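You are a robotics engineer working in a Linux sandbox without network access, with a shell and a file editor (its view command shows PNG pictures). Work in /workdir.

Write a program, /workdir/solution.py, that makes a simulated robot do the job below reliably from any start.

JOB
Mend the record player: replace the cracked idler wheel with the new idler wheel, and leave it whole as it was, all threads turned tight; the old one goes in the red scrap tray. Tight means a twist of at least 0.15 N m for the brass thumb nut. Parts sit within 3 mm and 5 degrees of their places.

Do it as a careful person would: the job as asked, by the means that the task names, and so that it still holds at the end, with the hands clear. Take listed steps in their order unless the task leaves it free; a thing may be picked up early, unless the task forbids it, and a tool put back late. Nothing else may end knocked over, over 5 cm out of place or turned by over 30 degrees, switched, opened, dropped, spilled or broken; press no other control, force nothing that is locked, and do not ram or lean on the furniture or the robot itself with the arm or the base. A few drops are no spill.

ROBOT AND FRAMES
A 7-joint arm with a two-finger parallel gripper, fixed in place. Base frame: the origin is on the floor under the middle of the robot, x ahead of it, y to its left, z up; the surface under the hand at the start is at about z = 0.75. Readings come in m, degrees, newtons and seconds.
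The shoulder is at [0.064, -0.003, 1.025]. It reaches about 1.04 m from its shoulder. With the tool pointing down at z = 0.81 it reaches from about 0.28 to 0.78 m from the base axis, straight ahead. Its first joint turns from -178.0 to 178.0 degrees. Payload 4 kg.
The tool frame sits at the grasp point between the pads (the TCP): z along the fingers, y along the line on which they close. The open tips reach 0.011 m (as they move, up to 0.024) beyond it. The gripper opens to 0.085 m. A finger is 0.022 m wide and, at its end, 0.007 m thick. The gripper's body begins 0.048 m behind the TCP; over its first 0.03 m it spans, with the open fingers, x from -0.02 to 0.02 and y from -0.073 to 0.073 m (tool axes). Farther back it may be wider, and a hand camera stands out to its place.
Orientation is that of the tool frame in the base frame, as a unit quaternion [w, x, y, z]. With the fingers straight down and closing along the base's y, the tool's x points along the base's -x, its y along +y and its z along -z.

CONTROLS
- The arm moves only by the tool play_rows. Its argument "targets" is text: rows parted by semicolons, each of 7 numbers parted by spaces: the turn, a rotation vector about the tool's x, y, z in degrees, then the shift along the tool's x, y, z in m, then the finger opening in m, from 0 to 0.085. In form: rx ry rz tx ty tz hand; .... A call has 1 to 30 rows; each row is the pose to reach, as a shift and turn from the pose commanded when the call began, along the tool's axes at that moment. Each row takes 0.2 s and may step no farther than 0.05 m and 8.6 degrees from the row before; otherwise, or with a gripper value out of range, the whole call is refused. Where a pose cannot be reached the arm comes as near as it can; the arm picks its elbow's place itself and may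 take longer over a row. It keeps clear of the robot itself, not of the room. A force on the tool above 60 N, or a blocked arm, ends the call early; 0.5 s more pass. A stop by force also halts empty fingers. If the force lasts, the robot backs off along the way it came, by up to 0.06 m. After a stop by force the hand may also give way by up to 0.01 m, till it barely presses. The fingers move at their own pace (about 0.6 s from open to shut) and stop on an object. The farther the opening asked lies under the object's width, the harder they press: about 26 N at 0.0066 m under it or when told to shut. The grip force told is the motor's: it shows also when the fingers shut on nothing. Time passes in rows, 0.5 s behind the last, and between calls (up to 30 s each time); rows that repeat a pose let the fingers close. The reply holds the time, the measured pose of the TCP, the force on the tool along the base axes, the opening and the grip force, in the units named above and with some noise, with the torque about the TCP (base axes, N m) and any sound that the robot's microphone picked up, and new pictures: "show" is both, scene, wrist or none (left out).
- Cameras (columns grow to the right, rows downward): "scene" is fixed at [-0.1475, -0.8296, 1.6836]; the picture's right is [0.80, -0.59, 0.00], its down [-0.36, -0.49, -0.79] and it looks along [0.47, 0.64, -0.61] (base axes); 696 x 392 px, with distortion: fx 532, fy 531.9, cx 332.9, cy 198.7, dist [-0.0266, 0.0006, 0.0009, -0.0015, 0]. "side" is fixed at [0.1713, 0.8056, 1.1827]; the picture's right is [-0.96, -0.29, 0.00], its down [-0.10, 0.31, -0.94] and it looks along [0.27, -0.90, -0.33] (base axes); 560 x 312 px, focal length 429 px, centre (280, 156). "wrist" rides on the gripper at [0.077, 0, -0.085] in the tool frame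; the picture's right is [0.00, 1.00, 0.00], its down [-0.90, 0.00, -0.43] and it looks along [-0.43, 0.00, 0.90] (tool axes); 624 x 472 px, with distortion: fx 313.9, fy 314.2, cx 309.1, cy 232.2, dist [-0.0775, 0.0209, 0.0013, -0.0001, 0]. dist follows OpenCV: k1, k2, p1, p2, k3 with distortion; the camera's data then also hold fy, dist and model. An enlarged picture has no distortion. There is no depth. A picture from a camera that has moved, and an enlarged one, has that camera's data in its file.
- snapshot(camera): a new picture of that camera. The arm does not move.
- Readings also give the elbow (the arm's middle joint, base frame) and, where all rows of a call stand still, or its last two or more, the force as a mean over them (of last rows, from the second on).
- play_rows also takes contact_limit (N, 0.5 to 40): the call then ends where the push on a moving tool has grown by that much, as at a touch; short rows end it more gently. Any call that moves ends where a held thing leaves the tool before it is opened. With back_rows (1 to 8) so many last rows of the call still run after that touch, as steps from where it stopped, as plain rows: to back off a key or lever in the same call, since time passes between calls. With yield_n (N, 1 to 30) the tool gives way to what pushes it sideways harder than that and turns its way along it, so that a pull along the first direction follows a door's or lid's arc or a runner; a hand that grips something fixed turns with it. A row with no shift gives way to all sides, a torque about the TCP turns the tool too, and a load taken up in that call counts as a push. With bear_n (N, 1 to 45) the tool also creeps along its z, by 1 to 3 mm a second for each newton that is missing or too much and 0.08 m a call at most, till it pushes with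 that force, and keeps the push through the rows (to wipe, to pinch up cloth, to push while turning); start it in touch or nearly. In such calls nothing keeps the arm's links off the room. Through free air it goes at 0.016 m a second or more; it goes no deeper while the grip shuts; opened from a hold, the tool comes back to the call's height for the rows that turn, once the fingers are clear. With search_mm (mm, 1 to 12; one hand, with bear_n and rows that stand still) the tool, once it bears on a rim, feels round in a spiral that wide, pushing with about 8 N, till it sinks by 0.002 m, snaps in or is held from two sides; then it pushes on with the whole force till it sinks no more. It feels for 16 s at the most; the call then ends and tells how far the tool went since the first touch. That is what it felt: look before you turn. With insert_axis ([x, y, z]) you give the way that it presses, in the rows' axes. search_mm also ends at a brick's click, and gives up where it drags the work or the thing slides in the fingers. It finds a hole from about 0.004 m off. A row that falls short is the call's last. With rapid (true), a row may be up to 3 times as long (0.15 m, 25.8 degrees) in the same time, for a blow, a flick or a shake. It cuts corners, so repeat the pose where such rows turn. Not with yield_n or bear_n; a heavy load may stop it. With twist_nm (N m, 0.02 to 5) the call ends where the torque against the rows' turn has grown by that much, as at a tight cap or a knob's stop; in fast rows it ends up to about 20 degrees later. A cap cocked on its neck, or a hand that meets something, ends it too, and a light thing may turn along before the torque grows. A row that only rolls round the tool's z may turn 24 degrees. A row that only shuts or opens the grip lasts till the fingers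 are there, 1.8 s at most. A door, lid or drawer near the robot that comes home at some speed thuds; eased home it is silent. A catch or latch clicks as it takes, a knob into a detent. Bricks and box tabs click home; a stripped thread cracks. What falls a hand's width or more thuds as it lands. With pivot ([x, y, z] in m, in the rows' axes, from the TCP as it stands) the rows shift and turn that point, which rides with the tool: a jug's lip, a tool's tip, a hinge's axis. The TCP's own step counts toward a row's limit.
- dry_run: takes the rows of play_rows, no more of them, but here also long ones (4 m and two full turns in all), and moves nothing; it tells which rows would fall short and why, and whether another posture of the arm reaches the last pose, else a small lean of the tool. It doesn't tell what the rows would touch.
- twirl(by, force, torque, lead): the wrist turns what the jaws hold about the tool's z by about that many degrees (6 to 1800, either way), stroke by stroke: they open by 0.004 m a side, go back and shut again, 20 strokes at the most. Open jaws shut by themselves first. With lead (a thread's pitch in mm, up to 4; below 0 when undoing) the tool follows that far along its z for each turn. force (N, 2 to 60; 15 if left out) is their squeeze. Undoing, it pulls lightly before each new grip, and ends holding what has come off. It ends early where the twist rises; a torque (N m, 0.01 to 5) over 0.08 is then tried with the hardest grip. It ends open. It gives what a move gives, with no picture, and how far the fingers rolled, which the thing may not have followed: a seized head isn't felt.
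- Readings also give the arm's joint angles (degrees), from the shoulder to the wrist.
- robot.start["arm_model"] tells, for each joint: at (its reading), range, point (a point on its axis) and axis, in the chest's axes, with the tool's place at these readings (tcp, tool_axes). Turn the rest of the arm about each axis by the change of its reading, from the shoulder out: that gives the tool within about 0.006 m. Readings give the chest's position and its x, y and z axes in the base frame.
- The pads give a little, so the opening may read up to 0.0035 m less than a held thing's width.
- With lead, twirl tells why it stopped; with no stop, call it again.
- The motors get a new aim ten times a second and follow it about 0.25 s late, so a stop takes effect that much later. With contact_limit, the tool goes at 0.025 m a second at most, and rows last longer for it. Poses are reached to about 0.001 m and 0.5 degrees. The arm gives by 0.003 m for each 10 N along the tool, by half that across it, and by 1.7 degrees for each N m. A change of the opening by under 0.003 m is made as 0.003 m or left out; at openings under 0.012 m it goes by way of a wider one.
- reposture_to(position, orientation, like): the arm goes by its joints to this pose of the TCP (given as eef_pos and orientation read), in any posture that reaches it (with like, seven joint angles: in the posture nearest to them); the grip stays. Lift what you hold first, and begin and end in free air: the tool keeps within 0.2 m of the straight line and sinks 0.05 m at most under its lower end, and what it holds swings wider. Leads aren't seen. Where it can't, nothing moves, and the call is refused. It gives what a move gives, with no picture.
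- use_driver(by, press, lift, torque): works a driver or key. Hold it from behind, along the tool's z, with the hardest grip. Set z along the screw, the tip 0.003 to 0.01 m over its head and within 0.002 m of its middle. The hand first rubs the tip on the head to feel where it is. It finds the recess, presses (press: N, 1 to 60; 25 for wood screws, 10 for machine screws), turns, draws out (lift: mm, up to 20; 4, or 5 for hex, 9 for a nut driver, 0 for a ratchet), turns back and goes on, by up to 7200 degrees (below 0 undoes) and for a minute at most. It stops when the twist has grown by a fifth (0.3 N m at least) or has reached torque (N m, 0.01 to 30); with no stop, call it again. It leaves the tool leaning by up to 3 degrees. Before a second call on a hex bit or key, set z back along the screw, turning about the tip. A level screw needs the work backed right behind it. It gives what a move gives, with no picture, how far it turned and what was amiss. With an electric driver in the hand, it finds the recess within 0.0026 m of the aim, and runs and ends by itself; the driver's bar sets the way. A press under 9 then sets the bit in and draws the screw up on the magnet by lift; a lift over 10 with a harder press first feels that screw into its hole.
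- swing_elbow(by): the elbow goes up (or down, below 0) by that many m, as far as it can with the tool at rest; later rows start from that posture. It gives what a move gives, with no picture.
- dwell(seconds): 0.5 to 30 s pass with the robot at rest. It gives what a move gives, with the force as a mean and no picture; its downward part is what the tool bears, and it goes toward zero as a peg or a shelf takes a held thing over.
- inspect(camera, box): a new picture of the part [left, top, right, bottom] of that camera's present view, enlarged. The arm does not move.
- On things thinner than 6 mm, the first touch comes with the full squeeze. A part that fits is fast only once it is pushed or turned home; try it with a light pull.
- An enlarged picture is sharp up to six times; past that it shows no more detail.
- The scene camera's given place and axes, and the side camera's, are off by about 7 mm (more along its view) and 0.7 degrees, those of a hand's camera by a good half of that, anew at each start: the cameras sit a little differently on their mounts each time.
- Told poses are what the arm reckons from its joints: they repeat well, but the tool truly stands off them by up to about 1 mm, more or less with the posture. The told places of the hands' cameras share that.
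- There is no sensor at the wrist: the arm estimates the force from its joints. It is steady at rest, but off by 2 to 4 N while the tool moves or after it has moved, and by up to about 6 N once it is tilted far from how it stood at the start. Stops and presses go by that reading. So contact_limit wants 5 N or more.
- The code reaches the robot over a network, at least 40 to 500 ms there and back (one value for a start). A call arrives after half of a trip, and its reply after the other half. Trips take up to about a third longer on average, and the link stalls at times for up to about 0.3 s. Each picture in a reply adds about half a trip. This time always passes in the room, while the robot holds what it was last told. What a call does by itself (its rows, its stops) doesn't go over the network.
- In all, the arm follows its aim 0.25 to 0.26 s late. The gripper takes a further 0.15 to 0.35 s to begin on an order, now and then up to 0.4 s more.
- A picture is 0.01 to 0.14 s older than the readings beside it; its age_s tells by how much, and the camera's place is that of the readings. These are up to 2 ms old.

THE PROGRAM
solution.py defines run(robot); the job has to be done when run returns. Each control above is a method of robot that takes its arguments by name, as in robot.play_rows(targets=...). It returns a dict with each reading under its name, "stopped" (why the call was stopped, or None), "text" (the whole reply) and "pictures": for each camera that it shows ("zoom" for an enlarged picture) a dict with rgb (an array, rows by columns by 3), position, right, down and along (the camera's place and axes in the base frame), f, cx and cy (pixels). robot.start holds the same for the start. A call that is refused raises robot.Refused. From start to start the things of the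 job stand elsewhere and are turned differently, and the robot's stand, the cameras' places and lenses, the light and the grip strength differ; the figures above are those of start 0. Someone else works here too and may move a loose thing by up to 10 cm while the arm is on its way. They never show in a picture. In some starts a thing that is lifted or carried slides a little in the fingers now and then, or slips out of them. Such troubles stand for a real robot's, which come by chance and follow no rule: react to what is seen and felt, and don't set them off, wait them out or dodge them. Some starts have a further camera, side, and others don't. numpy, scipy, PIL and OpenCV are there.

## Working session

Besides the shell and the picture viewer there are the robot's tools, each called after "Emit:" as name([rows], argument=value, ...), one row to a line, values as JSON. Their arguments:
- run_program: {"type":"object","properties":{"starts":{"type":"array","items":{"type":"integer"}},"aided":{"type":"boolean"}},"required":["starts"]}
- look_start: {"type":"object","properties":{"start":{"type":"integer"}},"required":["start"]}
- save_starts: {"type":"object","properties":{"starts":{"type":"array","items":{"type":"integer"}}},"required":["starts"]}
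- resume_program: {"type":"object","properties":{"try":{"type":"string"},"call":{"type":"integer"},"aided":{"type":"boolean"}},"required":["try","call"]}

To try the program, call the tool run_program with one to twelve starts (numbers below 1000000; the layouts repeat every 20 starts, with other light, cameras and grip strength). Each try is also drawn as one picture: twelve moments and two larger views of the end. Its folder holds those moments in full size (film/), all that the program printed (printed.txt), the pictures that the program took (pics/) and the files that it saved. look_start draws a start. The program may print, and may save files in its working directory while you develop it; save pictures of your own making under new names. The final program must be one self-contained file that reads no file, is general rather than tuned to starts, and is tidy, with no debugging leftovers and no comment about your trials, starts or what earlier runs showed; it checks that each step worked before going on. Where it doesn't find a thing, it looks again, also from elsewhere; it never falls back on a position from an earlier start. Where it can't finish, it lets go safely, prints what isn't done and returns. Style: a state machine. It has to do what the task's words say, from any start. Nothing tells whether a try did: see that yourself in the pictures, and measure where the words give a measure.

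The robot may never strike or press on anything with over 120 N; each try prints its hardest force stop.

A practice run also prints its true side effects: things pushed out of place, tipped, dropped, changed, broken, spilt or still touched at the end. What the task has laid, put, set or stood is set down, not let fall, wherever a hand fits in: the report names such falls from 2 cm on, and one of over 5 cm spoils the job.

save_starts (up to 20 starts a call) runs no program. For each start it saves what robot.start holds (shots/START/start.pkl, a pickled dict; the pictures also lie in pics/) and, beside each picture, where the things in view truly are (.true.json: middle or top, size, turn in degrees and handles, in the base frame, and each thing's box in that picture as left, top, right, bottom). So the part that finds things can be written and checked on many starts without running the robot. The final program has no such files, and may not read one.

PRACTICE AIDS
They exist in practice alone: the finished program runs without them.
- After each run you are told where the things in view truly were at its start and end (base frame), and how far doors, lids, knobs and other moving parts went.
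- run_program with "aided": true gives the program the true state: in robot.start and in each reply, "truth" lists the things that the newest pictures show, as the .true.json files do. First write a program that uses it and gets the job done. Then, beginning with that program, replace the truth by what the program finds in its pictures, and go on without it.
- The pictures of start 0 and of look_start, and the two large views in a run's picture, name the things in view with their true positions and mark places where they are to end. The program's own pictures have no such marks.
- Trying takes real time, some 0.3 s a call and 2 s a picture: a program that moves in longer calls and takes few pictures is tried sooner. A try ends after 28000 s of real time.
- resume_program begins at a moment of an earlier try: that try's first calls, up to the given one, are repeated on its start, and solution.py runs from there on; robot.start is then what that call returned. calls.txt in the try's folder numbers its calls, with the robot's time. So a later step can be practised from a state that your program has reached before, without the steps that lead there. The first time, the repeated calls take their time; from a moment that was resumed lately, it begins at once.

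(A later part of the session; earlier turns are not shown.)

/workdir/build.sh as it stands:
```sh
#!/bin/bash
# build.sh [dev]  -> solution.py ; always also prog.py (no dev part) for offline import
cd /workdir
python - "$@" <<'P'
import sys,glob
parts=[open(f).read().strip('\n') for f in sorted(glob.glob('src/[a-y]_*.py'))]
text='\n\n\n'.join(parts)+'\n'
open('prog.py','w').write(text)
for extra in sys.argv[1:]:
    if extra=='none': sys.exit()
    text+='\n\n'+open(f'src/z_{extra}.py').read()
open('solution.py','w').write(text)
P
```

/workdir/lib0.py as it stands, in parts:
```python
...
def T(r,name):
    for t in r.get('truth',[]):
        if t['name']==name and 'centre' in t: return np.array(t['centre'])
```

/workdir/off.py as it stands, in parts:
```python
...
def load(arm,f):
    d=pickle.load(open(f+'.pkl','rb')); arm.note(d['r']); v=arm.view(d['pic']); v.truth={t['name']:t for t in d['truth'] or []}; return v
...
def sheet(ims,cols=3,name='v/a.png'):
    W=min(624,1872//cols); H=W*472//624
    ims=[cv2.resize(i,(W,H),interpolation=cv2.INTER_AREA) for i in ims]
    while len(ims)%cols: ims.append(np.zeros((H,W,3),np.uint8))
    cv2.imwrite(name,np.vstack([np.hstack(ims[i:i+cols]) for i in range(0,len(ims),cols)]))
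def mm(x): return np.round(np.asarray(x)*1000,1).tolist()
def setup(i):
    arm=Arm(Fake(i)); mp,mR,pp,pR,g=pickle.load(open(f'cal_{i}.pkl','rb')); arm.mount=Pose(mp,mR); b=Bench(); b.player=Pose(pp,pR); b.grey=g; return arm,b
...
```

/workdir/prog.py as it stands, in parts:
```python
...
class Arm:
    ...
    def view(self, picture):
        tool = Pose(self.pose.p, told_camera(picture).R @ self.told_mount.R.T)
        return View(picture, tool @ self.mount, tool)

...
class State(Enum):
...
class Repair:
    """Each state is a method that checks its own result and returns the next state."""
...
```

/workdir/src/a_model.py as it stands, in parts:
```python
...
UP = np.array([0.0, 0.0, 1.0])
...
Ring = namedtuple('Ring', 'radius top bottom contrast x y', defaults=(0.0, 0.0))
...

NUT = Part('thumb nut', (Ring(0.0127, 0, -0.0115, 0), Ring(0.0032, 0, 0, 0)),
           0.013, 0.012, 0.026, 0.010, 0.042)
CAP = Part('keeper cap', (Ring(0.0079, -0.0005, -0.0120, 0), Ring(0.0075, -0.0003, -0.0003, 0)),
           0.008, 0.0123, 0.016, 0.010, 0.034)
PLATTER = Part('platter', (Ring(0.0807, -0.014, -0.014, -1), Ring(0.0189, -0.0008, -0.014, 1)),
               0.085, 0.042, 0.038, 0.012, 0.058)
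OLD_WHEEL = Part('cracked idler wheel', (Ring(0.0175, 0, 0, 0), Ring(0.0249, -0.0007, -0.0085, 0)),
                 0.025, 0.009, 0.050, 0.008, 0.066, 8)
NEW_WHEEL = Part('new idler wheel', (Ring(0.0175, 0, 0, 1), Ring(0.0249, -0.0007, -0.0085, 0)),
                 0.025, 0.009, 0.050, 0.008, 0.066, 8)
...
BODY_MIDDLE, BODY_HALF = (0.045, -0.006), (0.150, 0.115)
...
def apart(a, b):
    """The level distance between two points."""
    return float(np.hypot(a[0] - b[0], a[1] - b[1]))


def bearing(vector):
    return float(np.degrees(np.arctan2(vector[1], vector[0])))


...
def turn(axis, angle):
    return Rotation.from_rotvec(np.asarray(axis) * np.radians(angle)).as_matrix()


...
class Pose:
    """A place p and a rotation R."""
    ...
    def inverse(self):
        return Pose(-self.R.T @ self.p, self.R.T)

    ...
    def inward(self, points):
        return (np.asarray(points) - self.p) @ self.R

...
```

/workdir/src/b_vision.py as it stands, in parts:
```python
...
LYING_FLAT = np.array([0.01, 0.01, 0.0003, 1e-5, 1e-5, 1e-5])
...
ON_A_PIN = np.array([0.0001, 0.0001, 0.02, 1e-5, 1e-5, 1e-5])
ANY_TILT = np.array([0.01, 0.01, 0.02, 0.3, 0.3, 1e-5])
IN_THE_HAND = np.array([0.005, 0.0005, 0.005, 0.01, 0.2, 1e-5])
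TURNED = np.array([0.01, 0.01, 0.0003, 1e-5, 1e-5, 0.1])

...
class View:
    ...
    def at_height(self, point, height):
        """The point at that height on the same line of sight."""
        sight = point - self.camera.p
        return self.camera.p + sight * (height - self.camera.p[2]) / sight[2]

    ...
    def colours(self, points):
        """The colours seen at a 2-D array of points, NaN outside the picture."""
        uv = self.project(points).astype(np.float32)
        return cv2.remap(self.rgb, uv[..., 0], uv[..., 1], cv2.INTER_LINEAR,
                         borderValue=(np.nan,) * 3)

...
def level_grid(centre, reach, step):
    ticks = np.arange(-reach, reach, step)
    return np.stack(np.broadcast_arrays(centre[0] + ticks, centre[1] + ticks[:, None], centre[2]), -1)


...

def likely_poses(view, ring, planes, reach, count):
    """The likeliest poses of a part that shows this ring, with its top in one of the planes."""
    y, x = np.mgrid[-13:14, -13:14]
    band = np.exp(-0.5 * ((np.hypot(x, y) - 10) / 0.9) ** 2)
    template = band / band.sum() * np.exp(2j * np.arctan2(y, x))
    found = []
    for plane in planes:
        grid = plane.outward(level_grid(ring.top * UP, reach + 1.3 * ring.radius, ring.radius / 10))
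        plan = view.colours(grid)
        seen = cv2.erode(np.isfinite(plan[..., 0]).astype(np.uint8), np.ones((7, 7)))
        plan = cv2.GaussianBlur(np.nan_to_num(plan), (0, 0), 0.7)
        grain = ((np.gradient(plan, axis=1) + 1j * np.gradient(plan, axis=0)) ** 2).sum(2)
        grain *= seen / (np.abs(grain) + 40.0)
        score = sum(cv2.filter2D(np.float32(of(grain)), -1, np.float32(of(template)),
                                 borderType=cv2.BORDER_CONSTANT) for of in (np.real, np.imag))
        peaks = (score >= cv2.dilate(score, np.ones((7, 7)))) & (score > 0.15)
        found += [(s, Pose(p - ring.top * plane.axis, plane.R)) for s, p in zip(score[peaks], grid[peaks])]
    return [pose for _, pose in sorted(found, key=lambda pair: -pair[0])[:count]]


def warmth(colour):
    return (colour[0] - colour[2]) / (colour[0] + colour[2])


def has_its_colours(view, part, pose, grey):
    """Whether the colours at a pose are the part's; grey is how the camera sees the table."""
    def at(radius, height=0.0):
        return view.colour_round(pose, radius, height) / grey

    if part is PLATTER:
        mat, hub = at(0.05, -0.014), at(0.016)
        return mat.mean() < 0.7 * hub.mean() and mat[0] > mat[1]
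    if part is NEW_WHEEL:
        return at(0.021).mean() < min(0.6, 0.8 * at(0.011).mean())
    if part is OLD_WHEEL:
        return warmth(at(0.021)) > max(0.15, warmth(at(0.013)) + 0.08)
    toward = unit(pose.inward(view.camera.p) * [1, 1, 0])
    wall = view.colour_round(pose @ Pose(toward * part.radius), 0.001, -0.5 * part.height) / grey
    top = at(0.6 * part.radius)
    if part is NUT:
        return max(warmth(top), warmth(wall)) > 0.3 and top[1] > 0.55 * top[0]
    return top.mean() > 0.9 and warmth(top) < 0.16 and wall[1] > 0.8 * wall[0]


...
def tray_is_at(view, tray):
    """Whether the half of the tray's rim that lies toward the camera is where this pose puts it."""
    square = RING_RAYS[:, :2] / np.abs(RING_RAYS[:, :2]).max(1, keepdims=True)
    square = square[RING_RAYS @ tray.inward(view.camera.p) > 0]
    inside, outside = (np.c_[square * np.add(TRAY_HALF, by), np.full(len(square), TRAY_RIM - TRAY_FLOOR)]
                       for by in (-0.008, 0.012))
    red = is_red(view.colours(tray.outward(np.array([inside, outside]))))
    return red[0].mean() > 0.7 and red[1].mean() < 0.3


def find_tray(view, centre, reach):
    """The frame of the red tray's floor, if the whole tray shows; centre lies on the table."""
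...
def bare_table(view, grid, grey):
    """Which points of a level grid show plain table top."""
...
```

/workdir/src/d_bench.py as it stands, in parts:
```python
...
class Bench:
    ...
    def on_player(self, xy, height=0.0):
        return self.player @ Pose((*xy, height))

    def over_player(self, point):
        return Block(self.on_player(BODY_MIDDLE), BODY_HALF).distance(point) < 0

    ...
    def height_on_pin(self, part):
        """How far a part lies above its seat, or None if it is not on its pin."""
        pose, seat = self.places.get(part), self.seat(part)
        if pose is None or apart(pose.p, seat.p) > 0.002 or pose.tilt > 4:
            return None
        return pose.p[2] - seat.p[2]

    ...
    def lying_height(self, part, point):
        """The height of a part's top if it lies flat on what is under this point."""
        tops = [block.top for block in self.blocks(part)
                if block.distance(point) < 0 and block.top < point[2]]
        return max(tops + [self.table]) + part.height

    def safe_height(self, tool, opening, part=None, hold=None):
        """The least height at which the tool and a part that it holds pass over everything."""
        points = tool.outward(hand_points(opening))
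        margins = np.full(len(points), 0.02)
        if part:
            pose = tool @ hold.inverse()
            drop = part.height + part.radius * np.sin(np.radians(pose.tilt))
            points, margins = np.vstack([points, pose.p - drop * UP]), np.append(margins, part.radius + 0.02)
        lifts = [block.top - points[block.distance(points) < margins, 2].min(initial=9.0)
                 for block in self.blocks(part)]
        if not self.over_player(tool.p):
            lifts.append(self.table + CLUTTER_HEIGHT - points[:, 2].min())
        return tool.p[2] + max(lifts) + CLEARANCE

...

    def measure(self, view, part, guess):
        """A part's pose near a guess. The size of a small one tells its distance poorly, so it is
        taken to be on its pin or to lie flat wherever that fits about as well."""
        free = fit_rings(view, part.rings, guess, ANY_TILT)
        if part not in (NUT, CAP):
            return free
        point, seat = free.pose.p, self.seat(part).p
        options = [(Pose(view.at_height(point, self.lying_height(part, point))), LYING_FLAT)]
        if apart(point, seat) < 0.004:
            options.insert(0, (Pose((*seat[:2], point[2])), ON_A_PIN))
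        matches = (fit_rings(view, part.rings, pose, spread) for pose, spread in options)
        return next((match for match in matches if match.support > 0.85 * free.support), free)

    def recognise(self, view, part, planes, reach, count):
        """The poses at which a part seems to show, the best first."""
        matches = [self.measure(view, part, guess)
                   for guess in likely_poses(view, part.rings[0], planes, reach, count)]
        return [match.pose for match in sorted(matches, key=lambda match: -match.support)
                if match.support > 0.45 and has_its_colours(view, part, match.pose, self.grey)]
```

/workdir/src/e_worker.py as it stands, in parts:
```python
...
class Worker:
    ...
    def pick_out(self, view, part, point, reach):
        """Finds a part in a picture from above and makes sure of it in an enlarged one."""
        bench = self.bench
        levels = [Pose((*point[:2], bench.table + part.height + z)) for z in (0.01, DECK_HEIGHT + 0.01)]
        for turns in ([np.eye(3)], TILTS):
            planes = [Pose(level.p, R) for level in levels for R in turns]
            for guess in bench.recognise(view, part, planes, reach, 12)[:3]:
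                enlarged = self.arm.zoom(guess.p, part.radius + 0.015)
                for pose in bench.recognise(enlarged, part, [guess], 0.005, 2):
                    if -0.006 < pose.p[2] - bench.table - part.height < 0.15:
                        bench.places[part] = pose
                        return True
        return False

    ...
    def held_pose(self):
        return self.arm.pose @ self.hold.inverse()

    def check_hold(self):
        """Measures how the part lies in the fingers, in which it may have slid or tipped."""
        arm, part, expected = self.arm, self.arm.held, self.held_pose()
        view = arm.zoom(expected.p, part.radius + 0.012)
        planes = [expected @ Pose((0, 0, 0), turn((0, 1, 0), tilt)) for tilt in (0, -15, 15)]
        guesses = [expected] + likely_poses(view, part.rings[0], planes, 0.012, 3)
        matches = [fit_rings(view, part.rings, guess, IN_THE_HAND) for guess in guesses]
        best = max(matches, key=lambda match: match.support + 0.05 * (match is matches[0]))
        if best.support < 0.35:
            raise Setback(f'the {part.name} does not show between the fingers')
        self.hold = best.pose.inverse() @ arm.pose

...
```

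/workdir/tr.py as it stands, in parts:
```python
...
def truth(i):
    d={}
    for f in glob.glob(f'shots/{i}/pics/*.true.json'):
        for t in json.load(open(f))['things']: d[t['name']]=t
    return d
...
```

```bash
cd /workdir; python - <<'E'
def sub(p,a,b):
    s=open(p).read(); assert s.count(a)>=1,(p,a,s.count(a)); open(p,'w').write(s.replace(a,b))
sub('src/a_model.py',"(Ring(0.0127, 0, -0.0115, 0), Ring(0.0032, 0, 0, 0))","(Ring(0.0122, 0, 0, 1), Ring(0.0032, 0, 0, -1), Ring(0.0125, -0.001, -0.012, 0))")
sub('src/a_model.py',"(Ring(0.0079, -0.0005, -0.0120, 0), Ring(0.0075, -0.0003, -0.0003, 0))","(Ring(0.0078, -0.0004, -0.0004, 0), Ring(0.0079, -0.0004, -0.0122, 0))")
sub('src/a_model.py',"0.008, 0.0123,","0.008, 0.0125,")
sub('src/a_model.py',"0.0152)","0.0148)")
sub('src/a_model.py',"0.0275)","0.0273)")
sub('src/b_vision.py',"TURNED = ","UNMOVED = np.array([1e-5, 0.0005, 1e-5, 1e-5, 1e-5, 1e-5])\nTURNED = ")
sub('src/b_vision.py','def likely_poses','''def plainest_fit(view, part, free, options):
    """The first of some constrained fits that does about as well as a free one.

    Only small parts need this: their size in the picture tells their distance poorly.
    """
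    matches = (fit_rings(view, part.rings, *option) for option in options if part.radius < 0.02)
    return next((match for match in matches if match.support > 0.85 * free.support), free)


def likely_poses''')
s=open('src/d_bench.py').read(); a=s.index('    def measure('); b=s.index('    def recognise')
s=s[:a]+'''    def measure(self, view, part, guess):
        """A part's pose near a guess."""
        free = fit_rings(view, part.rings, guess, ANY_TILT)
        point, seat = free.pose.p, self.seat(part).p
        options = [(Pose(view.at_height(point, self.lying_height(part, point))), LYING_FLAT)]
        if apart(point, seat) < 0.005:
            options.insert(0, (Pose((*seat[:2], point[2])), ON_A_PIN))
        return plainest_fit(view, part, free, options)

'''+s[b:]; open('src/d_bench.py','w').write(s)
sub('src/e_worker.py','''        best = max(matches, key=lambda match: match.support + 0.05 * (match is matches[0]))
''','''        free = max(matches, key=lambda match: match.support + 0.05 * (match is matches[0]))
        best = plainest_fit(view, part, free, [(expected, UNMOVED)])
''')
E
cat > src/z_dev.py <<'E'
# ---- development wrapper (not part of the final program) ----
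import pickle, sys, time, traceback
_run = run
_NAMES = {NUT: 'brass thumb nut', CAP: 'keeper cap', PLATTER: 'record platter', OLD_WHEEL: 'cracked', NEW_WHEEL: 'new idler'}
_D = dict(n=0, t=0.0, views=[], truth=[], job=None, log=None)
def _mm(x): return '[' + ' '.join('%.1f' % (1000 * a) for a in x) + ']'
def _log(*a):
    print('%3d %6.1f' % (_D['n'], _D['t']), *a, file=_D['log']); _D['log'].flush()
def _true(part):
    for t in _D['truth']:
        if _NAMES[part] in t['name'] and 'centre' in t: return np.array(t['centre']) + part.height / 2 * UP, t['tilt']
    return None, None
def _stack():
    f, out = sys._getframe(2), []
    while f and f.f_code.co_name != 'run':
        if not f.f_code.co_name.startswith(('_', '<')): out.append(f.f_code.co_name)
        f = f.f_back
    return '.'.join(out[::-1])
class _Proxy:
    def __init__(s, robot): s.r, s.start, s.Refused = robot, robot.start, robot.Refused
    def __getattr__(s, name):
        def _call(**kw):
            try: r = getattr(s.r, name)(**kw)
            except s.Refused as e:
                _log('REFUSED', name, e, kw); raise
            _D['n'] += 1; _D['t'] = r.get('t', _D['t'])
            if r.get('pictures'): _D['truth'] = r.get('truth') or []
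            if 'eef_pos' in r:
                extra = [l for l in r['text'].split('\n') if l.split(':')[0] not in ('t', 'eef_pos', 'orientation', 'ft_force', 'wrist_torque', 'finger_gap', 'grip_force', 'joint angles', 'elbow', 'chest position', 'chest axes', 'mean force') and not l.startswith(('joints allow', 'stopped'))]
                opts = {k: v for k, v in kw.items() if k not in ('targets', 'position', 'orientation', 'like', 'insert_axis')}
                _log(_stack(), kw.get('targets', '').count(';') + 1, opts or '', _mm(r['eef_pos']), 'F', r['ft_force'], 'g', r['finger_gap'], r['grip_force'], 'q', [round(a) for a in r['joint angles']], r['stopped'] or '', extra or '')
            return r
        return _call
def _patch(cls, name):
    def deco(fn):
        old = getattr(cls, name)
        def _new(self, *a, **k): return fn(old, self, *a, **k)
        setattr(cls, name, _new)
    return deco
@_patch(Arm, 'view')
def _view(old, self, picture):
    v = old(self, picture); j = _D['job']; b = j.bench; P = lambda p: None if p is None else (p.p, p.R)
    _D['views'].append(dict(n=_D['n'], tag=_stack(), pic={k: x for k, x in picture.items() if k != 'rgb'}, camera=P(v.camera), tool=P(v.tool), truth=_D['truth'],
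                            player=P(b.player), tray=P(b.tray), grey=b.grey, places={k.name: P(x) for k, x in b.places.items()}, held=self.held and self.held.name, hold=P(j.worker.hold), mount=P(self.mount)))
    return v
@_patch(Bench, 'measure')
def _measure(old, self, view, part, guess):
    m = old(self, view, part, guess); _D['last'] = getattr(_D.get('last'), 'copy', list)() + [round(m.support, 2)]; return m
@_patch(Worker, 'look_at')
def _look_at(old, self, part):
    before = self.bench.places[part].p; _D['last'] = []; ok = old(self, part); t, tilt = _true(part); p = self.bench.places.get(part)
    _log('  LOOK', part.name, ok, _D['last'], *(('moved', _mm(p.p - before), 'tilt %.1f' % p.tilt, 'pin', self.bench.height_on_pin(part) and round(1000 * self.bench.height_on_pin(part), 1)) if ok else ()), *(('| err', _mm((p.p if ok else before) - t), 'tilt', tilt) if t is not None else ()))
    return ok
@_patch(Worker, 'pick_out')
def _pick_out(old, self, view, part, point, reach):
    ok = old(self, view, part, point, reach); t, tilt = _true(part); p = self.bench.places.get(part)
    _log('  PICK', part.name, ok, p and _mm(p.p), p and round(p.tilt), *(('| true', _mm(t), tilt) if t is not None else ()))
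    return ok
@_patch(Worker, 'check_hold')
def _check_hold(old, self):
    before = self.held_pose(); part = self.arm.held
    try: old(self)
    finally:
        p = self.held_pose(); t, tilt = _true(part); R = self.arm.pose.R
        _log('  HOLD', part.name, 'slid(tool)', _mm((p.p - before.p) @ R), 'tilt %.1f' % p.tilt, *(('| err(tool)', _mm((p.p - t) @ R), 'tilt', tilt) if t is not None else ()))
@_patch(Worker, 'track_player')
def _track(old, self):
    before = self.bench.player
    try: old(self)
    finally:
        p = self.bench.player; v = _D['views'][-1]
        _log('  TRACK', _mm(p.p - before.p), 'yaw %.2f' % bearing(p.R[:, 0]), 'support', round(_D['fit'].support, 2))
_fit = fit_rings
def fit_rings(*a, **k):
    _D['fit'] = m = _fit(*a, **k); return m
for _s in list(State)[:-1]:
    def _state(old, self, _s=_s):
        _log('STATE', _s.name)
        try: nxt = old(self)
        except Exception as e:
            _log('SETBACK', e); print('[call %d t %.0f]' % (_D['n'], _D['t']), end=' '); raise
        b = self.bench
        if _s is State.CALIBRATE: _log('  player', _mm(b.player.p), bearing(b.player.R[:, 0]), 'mount', _mm((self.arm.told_mount.inverse() @ self.arm.mount).p))
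        if _s is State.SURVEY: _log('  tray', _mm(b.tray.p), bearing(b.tray.R[:, 0]), 'rest', _mm(b.player.inward(b.platter_rest.p)))
        return nxt
    _patch(Repair, _s.name.lower())(_state)
def run(robot):
    _D['log'] = open('log.txt', 'w'); t0 = time.time()
    _D['job'] = job = Repair(_Proxy(robot))
    try:
        job.run()
        if '_after' in globals(): _after(job)
    except Exception: print(traceback.format_exc()[-900:])
    finally:
        pickle.dump(_D['views'], open('views.pkl', 'wb')); print('calls', _D['n'], 'sim %.0f real %.0f' % (_D['t'], time.time() - t0))
E
./build.sh none; python t2.py | grep -v track; cat > t6.py <<'E'
from off import *
ims=[]
for i,f in [(0,'004_start0/top'),(1,'010_start1/top'),(3,'010_start3/top'),(6,'010_start6/top'),(0,'007_start0/tray'),(0,'007_start0/tray2')]:
    arm,b=setup(i); v=load(arm,'runs/'+f)
    grid=level_grid(b.on_player(BODY_MIDDLE,-0.07).p,0.55,0.004)
    bare=bare_table(v,grid,b.grey); pl=np.nan_to_num(v.colours(grid))[:,:,::-1].copy(); pl[bare]=pl[bare]*[0.6,1,0.6]
    ims.append(cv2.resize(pl.astype(np.uint8),(624,472)))
    tr=find_tray(v,grid[137,137],0.5); T=truth(i)['red scrap tray']
    print(f,tr and (mm(tr.p-T['top']),bearing(tr.R[:,0]),T['yaw'],tray_is_at(v,tr)), tray_is_at(v,Pose(T['top'],turn(UP,T['yaw']))))
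    t=time.time(); r=b.recognise(v,NEW_WHEEL,[Pose([*grid[137,137,:2],0.769])],0.5,12); print([mm(p.p-truth(i)['new idler wheel']['centre']) for p in r],time.time()-t)
sheet(ims)
E
python t6.py
```

```text
0 rough [0.4, -0.4, -53.0] grey [165.01172 166.59375 155.75586] platter [-0.2, -0.1, 1.6] z 874.6 err 0.1 mount [-0.5, 2.3, 1.3] 0.07
   yaw -97.0 -97.0
    z0 free [0.1, 0.2, 0.2] 1.2 0.82 meas [0.1, 0.0, -0.1] 0.82 [[0.1, 0.0, -0.1]]
    z1 free [-0.4, -0.4, -1.2] 1.3 0.93 meas [0.0, -0.2, -0.3] 0.86 [[0.0, -0.2, -0.3]]
    z2 free [-0.1, -0.0, 0.4] 0.8 0.87 meas [-0.0, -0.0, 0.4] 0.86 [[-0.0, -0.0, 0.4]]
    atz free [-0.2, -0.3, -0.7] 1.1 0.87 meas [0.0, -0.1, -0.4] 0.81 [[0.0, -0.1, -0.4]]
1 rough [-0.4, 2.8, -53.0] grey [144.70312  140.71582  123.211914] platter [0.1, 0.9, -11.4] z 861.6 err 0.1 mount [0.6, -2.3, -1.6] 0.07
   yaw -96.00000000000001 -96.0
    z0 free [0.1, -0.6, 0.5] 0.8 0.81 meas [0.1, -0.0, -0.4] 0.79 [[0.1, -0.0, -0.4]]
    z1 free [0.1, -0.3, -0.2] 1.0 0.9 meas [0.1, -0.0, 0.2] 0.87 [[0.1, -0.0, 0.2]]
    z2 free [-0.7, -0.2, -0.6] 1.0 0.9 meas [-0.0, -0.1, 0.9] 0.87 [[-0.0, -0.1, 0.9]]
    z3 free [-0.3, -0.1, -0.6] 0.6 0.9 meas [-0.0, -0.1, -0.1] 0.88 [[-0.0, -0.1, -0.1]]
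    end free [0.1, -0.1, -0.2] 0.9 0.81 meas [0.0, -0.1, -0.0] 0.81 [[0.0, -0.1, -0.0]]
3 rough [-5.9, -0.1, -53.0] grey [172.11328 172.59375 160.09961] platter [-0.1, 0.3, 0.3] z 873.3 err 0.2 mount [3.8, -1.6, 0.1] 0.07
   yaw -40.00000000000002 -41.0
    z0 free [0.7, -0.6, 0.7] 0.7 0.83 meas [-0.0, -0.1, -0.7] 0.82 [[-0.0, -0.1, -0.8]]
    z1 free [0.0, 0.3, 0.3] 1.6 0.8 meas [0.1, 0.1, 0.1] 0.72 [[0.1, 0.1, 0.1]]
    z2 free [-0.0, -0.3, -0.6] 3.3 0.79 meas [0.1, -0.0, 0.2] 0.9 []
    z3 free [-0.1, -0.2, -0.5] 0.9 0.89 meas [0.0, -0.0, -0.1] 0.91 [[0.0, -0.0, -0.1]]
    end free [0.5, 0.2, 0.1] 0.8 0.9 meas [0.0, -0.0, -0.5] 0.91 [[0.0, -0.0, -0.5]]
6 rough [-1.8, 2.8, -53.0] grey [175.93066 171.9209  158.5625 ] platter [0.1, 0.2, -4.8] z 868.2 err 0.1 mount [2.8, -0.7, -0.1] 0.07
   yaw -45.00000000000002 -45.0
    z0 free [0.2, -0.4, 0.2] 0.6 0.85 meas [-0.0, -0.1, -0.2] 0.79 [[-0.0, -0.1, -0.2]]
    z1 free [0.0, -0.1, -0.1] 1.1 0.86 meas [-0.0, -0.0, 0.1] 0.88 [[-0.0, -0.0, 0.1]]
    z2 free [0.2, -0.3, -0.6] 1.3 0.9 meas [0.1, -0.1, -0.4] 0.88 []
    z3 free [-0.2, -0.4, -1.1] 0.7 0.9 meas [0.0, -0.0, -0.4] 0.9 [[0.0, -0.0, -0.4]]
    end free [-0.3, 0.2, -0.8] 1.4 0.84 meas [-0.1, -0.0, -0.4] 0.85 [[-0.1, -0.0, -0.4]]
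004_start0/top ([-3.5, 4.1, -0.0], 71.14684295654297, -109.0, np.True_) True
[] 0.1961040496826172Traceback (most recent call last):
  File "/workdir/t6.py", line 9, in <module>
    print(f,tr and (mm(tr.p-T['top']),bearing(tr.R[:,0]),T['yaw'],tray_is_at(v,tr)), tray_is_at(v,Pose(T['top'],turn(UP,T['yaw']))))
                                                                                                       ~^^^^^^^
KeyError: 'top'
```

View /workdir/v/a.png

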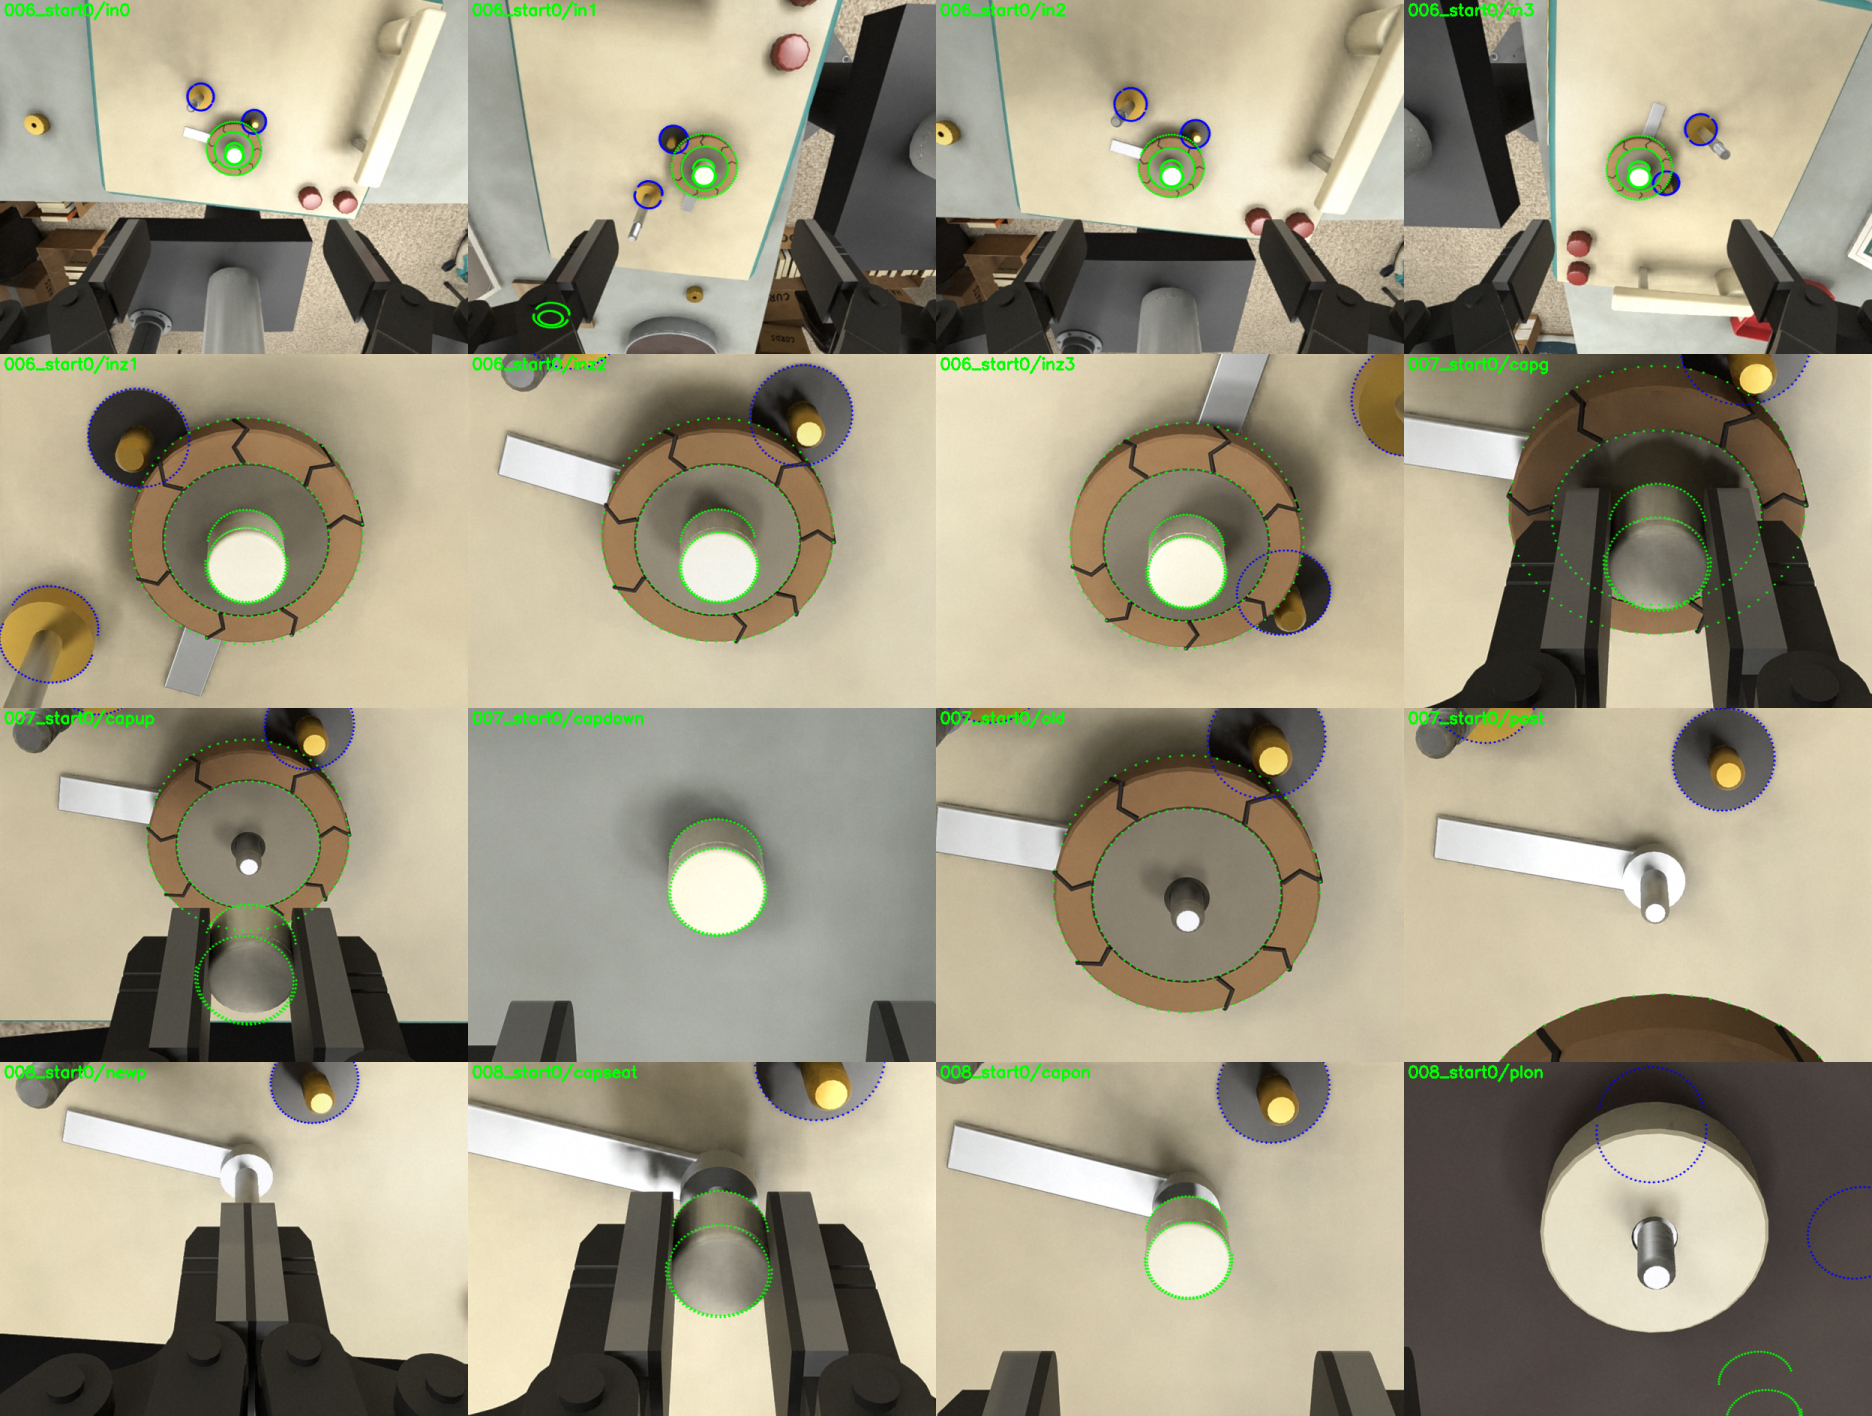

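```bash
cd /workdir; python - <<'E'
def sub(p,a,b):
    s=open(p).read(); assert s.count(a)>=1,(p,a,s.count(a)); open(p,'w').write(s.replace(a,b))
sub('src/b_vision.py',"return max(warmth(top), warmth(wall)) > 0.3 and top[1] > 0.55 * top[0]","return (max(warmth(top), warmth(wall)) > 0.3 or top.mean() > 1.2) and top[1] > 0.6 * top[0]")
sub('src/d_bench.py',"if match.support > 0.45 and has_its_colours(view, part, match.pose, self.grey)]","""if match.support > 0.45 and self.may_lie_at(part, match.pose.p)
                and has_its_colours(view, part, match.pose, self.grey)]""")
sub('src/d_bench.py',"    def safe_height(","""    def may_lie_at(self, part, point):
        ground = self.player.p[2] if self.over_player(point) else self.table
        return -0.006 < point[2] - part.height - ground < 0.075

    def safe_height(""")
sub('src/e_worker.py',"""                    if -0.006 < pose.p[2] - bench.table - part.height < 0.15:
                        bench.places[part] = pose
                        return True
""","""                    bench.places[part] = pose
                    return True
""")
sub('t6.py',"T=truth(i)['red scrap tray']","T=truth(i)['red scrap tray']; T['top']=T.get('top') or [*T['centre'][:2],0.754]")
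E
./build.sh none; python t6.py
```

```text
004_start0/top ([-3.5, 4.1, -0.0], 71.14684295654297, -109.0, np.True_) True
[] 0.27820301055908203
010_start1/top None False
[[0.4, 1.1, 3.1]] 0.27491092681884766
010_start3/top ([-0.2, 4.5, 0.0], 127.87498474121094, -52.0, np.True_) False
[] 0.27461862564086914
010_start6/top ([-14.0, 10.0, 0.0], 147.2647705078125, -34.0, np.True_) False
[] 0.2740790843963623
007_start0/tray ([-1.5, -0.1, -0.0], 70.70995330810547, -109.0, np.True_) True
[] 0.27421092987060547
007_start0/tray2 ([-1.4, -0.6, -0.0], 70.90650939941405, -109.0, np.True_) True
[] 0.2756638526916504
```

View /workdir/v/a.png

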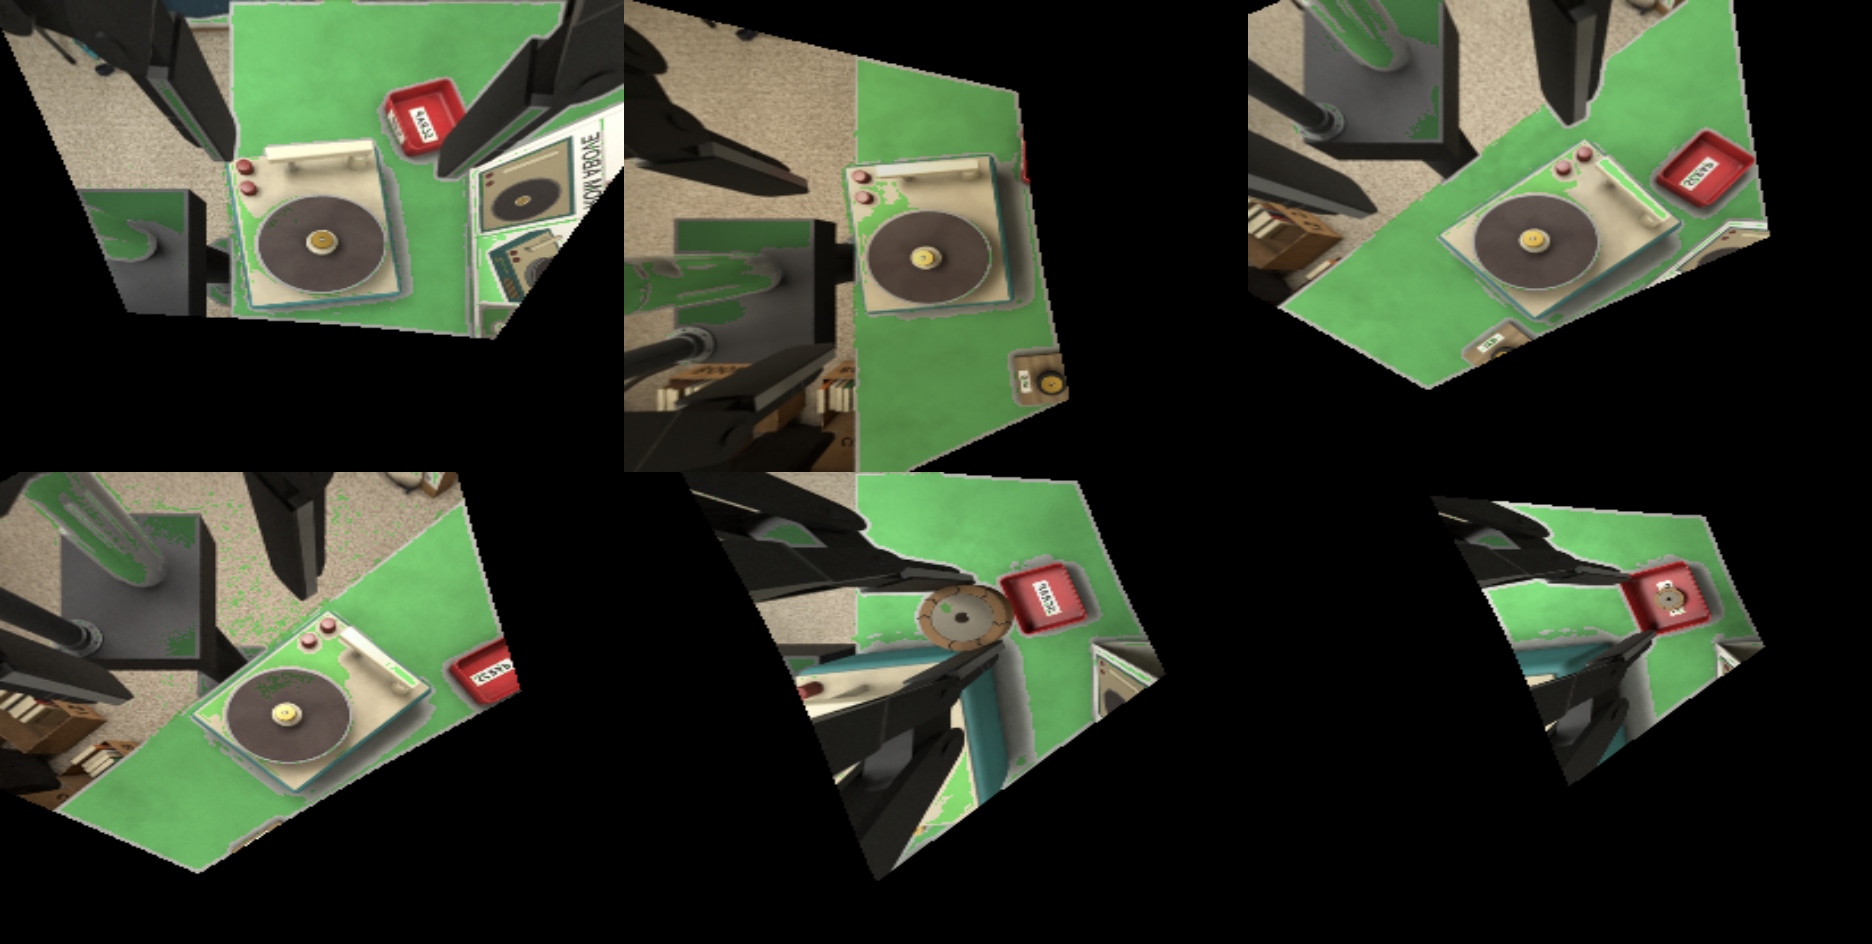

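```bash
cd /workdir; sed -i 's/for by in (-0.008, 0.012))/for by in (-0.010, 0.016))/' src/b_vision.py; ./build.sh dev; python -m pyflakes prog.py 2>&1 | head
```

```text
python3.13: No module named pyflakes
```

Emit:
run_program(starts=[0,15], aided=true)

```text
start 0: the program ran to its end; ended at 795 s after 421 calls; force stops 0; side effects: none; picture: runs/011_start0/film.png
truly, at the start (base frame, m): portable record player middle [0.388, -0.012, 0.815], turned -97.0 degrees; new idler wheel middle [0.59, 0.29, 0.771], turned 180.0 degrees; record platter middle [0.399, 0.032, 0.846], turned -97.0 degrees; brass thumb nut middle [0.399, 0.032, 0.873], turned -97.0 degrees; red scrap tray top [0.582, -0.27, 0.754], turned -109.0 degrees; spares board middle [0.59, 0.29, 0.762], turned -90.0 degrees
truly, at the end (base frame, m): portable record player middle [0.388, -0.011, 0.815], turned -97.0 degrees; new idler wheel middle [0.353, 0.003, 0.83], turned 152.0 degrees; record platter middle [0.401, 0.279, 0.771], turned -66.0 degrees; white keeper cap middle [0.348, 0.002, 0.846], turned -94.0 degrees; brass thumb nut middle [0.428, -0.078, 0.826], turned 123.0 degrees; cracked idler wheel middle [0.581, -0.271, 0.758], turned -128.0 degrees; red scrap tray top [0.582, -0.27, 0.754], turned -109.0 degrees; record player leaflet middle [0.762, 0.042, 0.883], turned -91.0 degrees; red scrap tray middle [0.582, -0.27, 0.764], turned -109.0 degrees
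[call 148 t 381] Could not put the cracked wheel in the scrap tray: the cracked idler wheel does not show from close by
[call 189 t 429] Could not put the cracked wheel in the scrap tray: the cracked idler wheel does not show from close by
[call 253 t 516] Could not press the keeper cap on: the keeper cap left the fingers
[call 282 t 561] Could not press the keeper cap on: the fingers met something beside the keeper cap
[call 294 t 572] Could not press the keeper cap on: the fingers met something beside the keeper cap
[call 329 t 638] Could not press the keeper cap on: the keeper cap does not show from close by
[call 381 t 728] Could not press the keeper cap on: the keeper cap does not show from close by
[call 419 t 792] Could not press the keeper cap on: the keeper cap does not show from close by
Not done: press the keeper cap on; put the platter back; put the thumb nut on the spindle; turn the thumb nut tight
calls 421 sim 795 real 1088

start 15: the program ran to its end; ended at 720 s after 264 calls; force stops 0; side effects: none; picture: runs/011_start15/film.png
truly, at the start (base frame, m): portable record player middle [0.355, 0.397, 0.815], turned -38.0 degrees; new idler wheel middle [0.389, 0.658, 0.771], turned -135.0 degrees; record platter middle [0.322, 0.429, 0.846], turned -38.0 degrees; brass thumb nut middle [0.322, 0.429, 0.873], turned -38.0 degrees; red scrap tray top [0.749, 0.229, 0.754], turned -72.0 degrees
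truly, at the end (base frame, m): portable record player middle [0.355, 0.398, 0.815], turned -38.0 degrees; new idler wheel middle [0.324, 0.374, 0.83], turned -144.0 degrees; record platter middle [0.323, 0.43, 0.846], turned -46.0 degrees; brass thumb nut middle [0.322, 0.429, 0.873], turned 162.0 degrees; cracked idler wheel middle [0.749, 0.23, 0.758], turned -79.0 degrees; red scrap tray top [0.749, 0.229, 0.754], turned -72.0 degrees; spares board middle [0.389, 0.658, 0.762], turned -45.0 degrees
[call 186 t 454] Could not put the platter back: the platter left the fingers
The record player is mended.
calls 264 sim 720 real 1035
```

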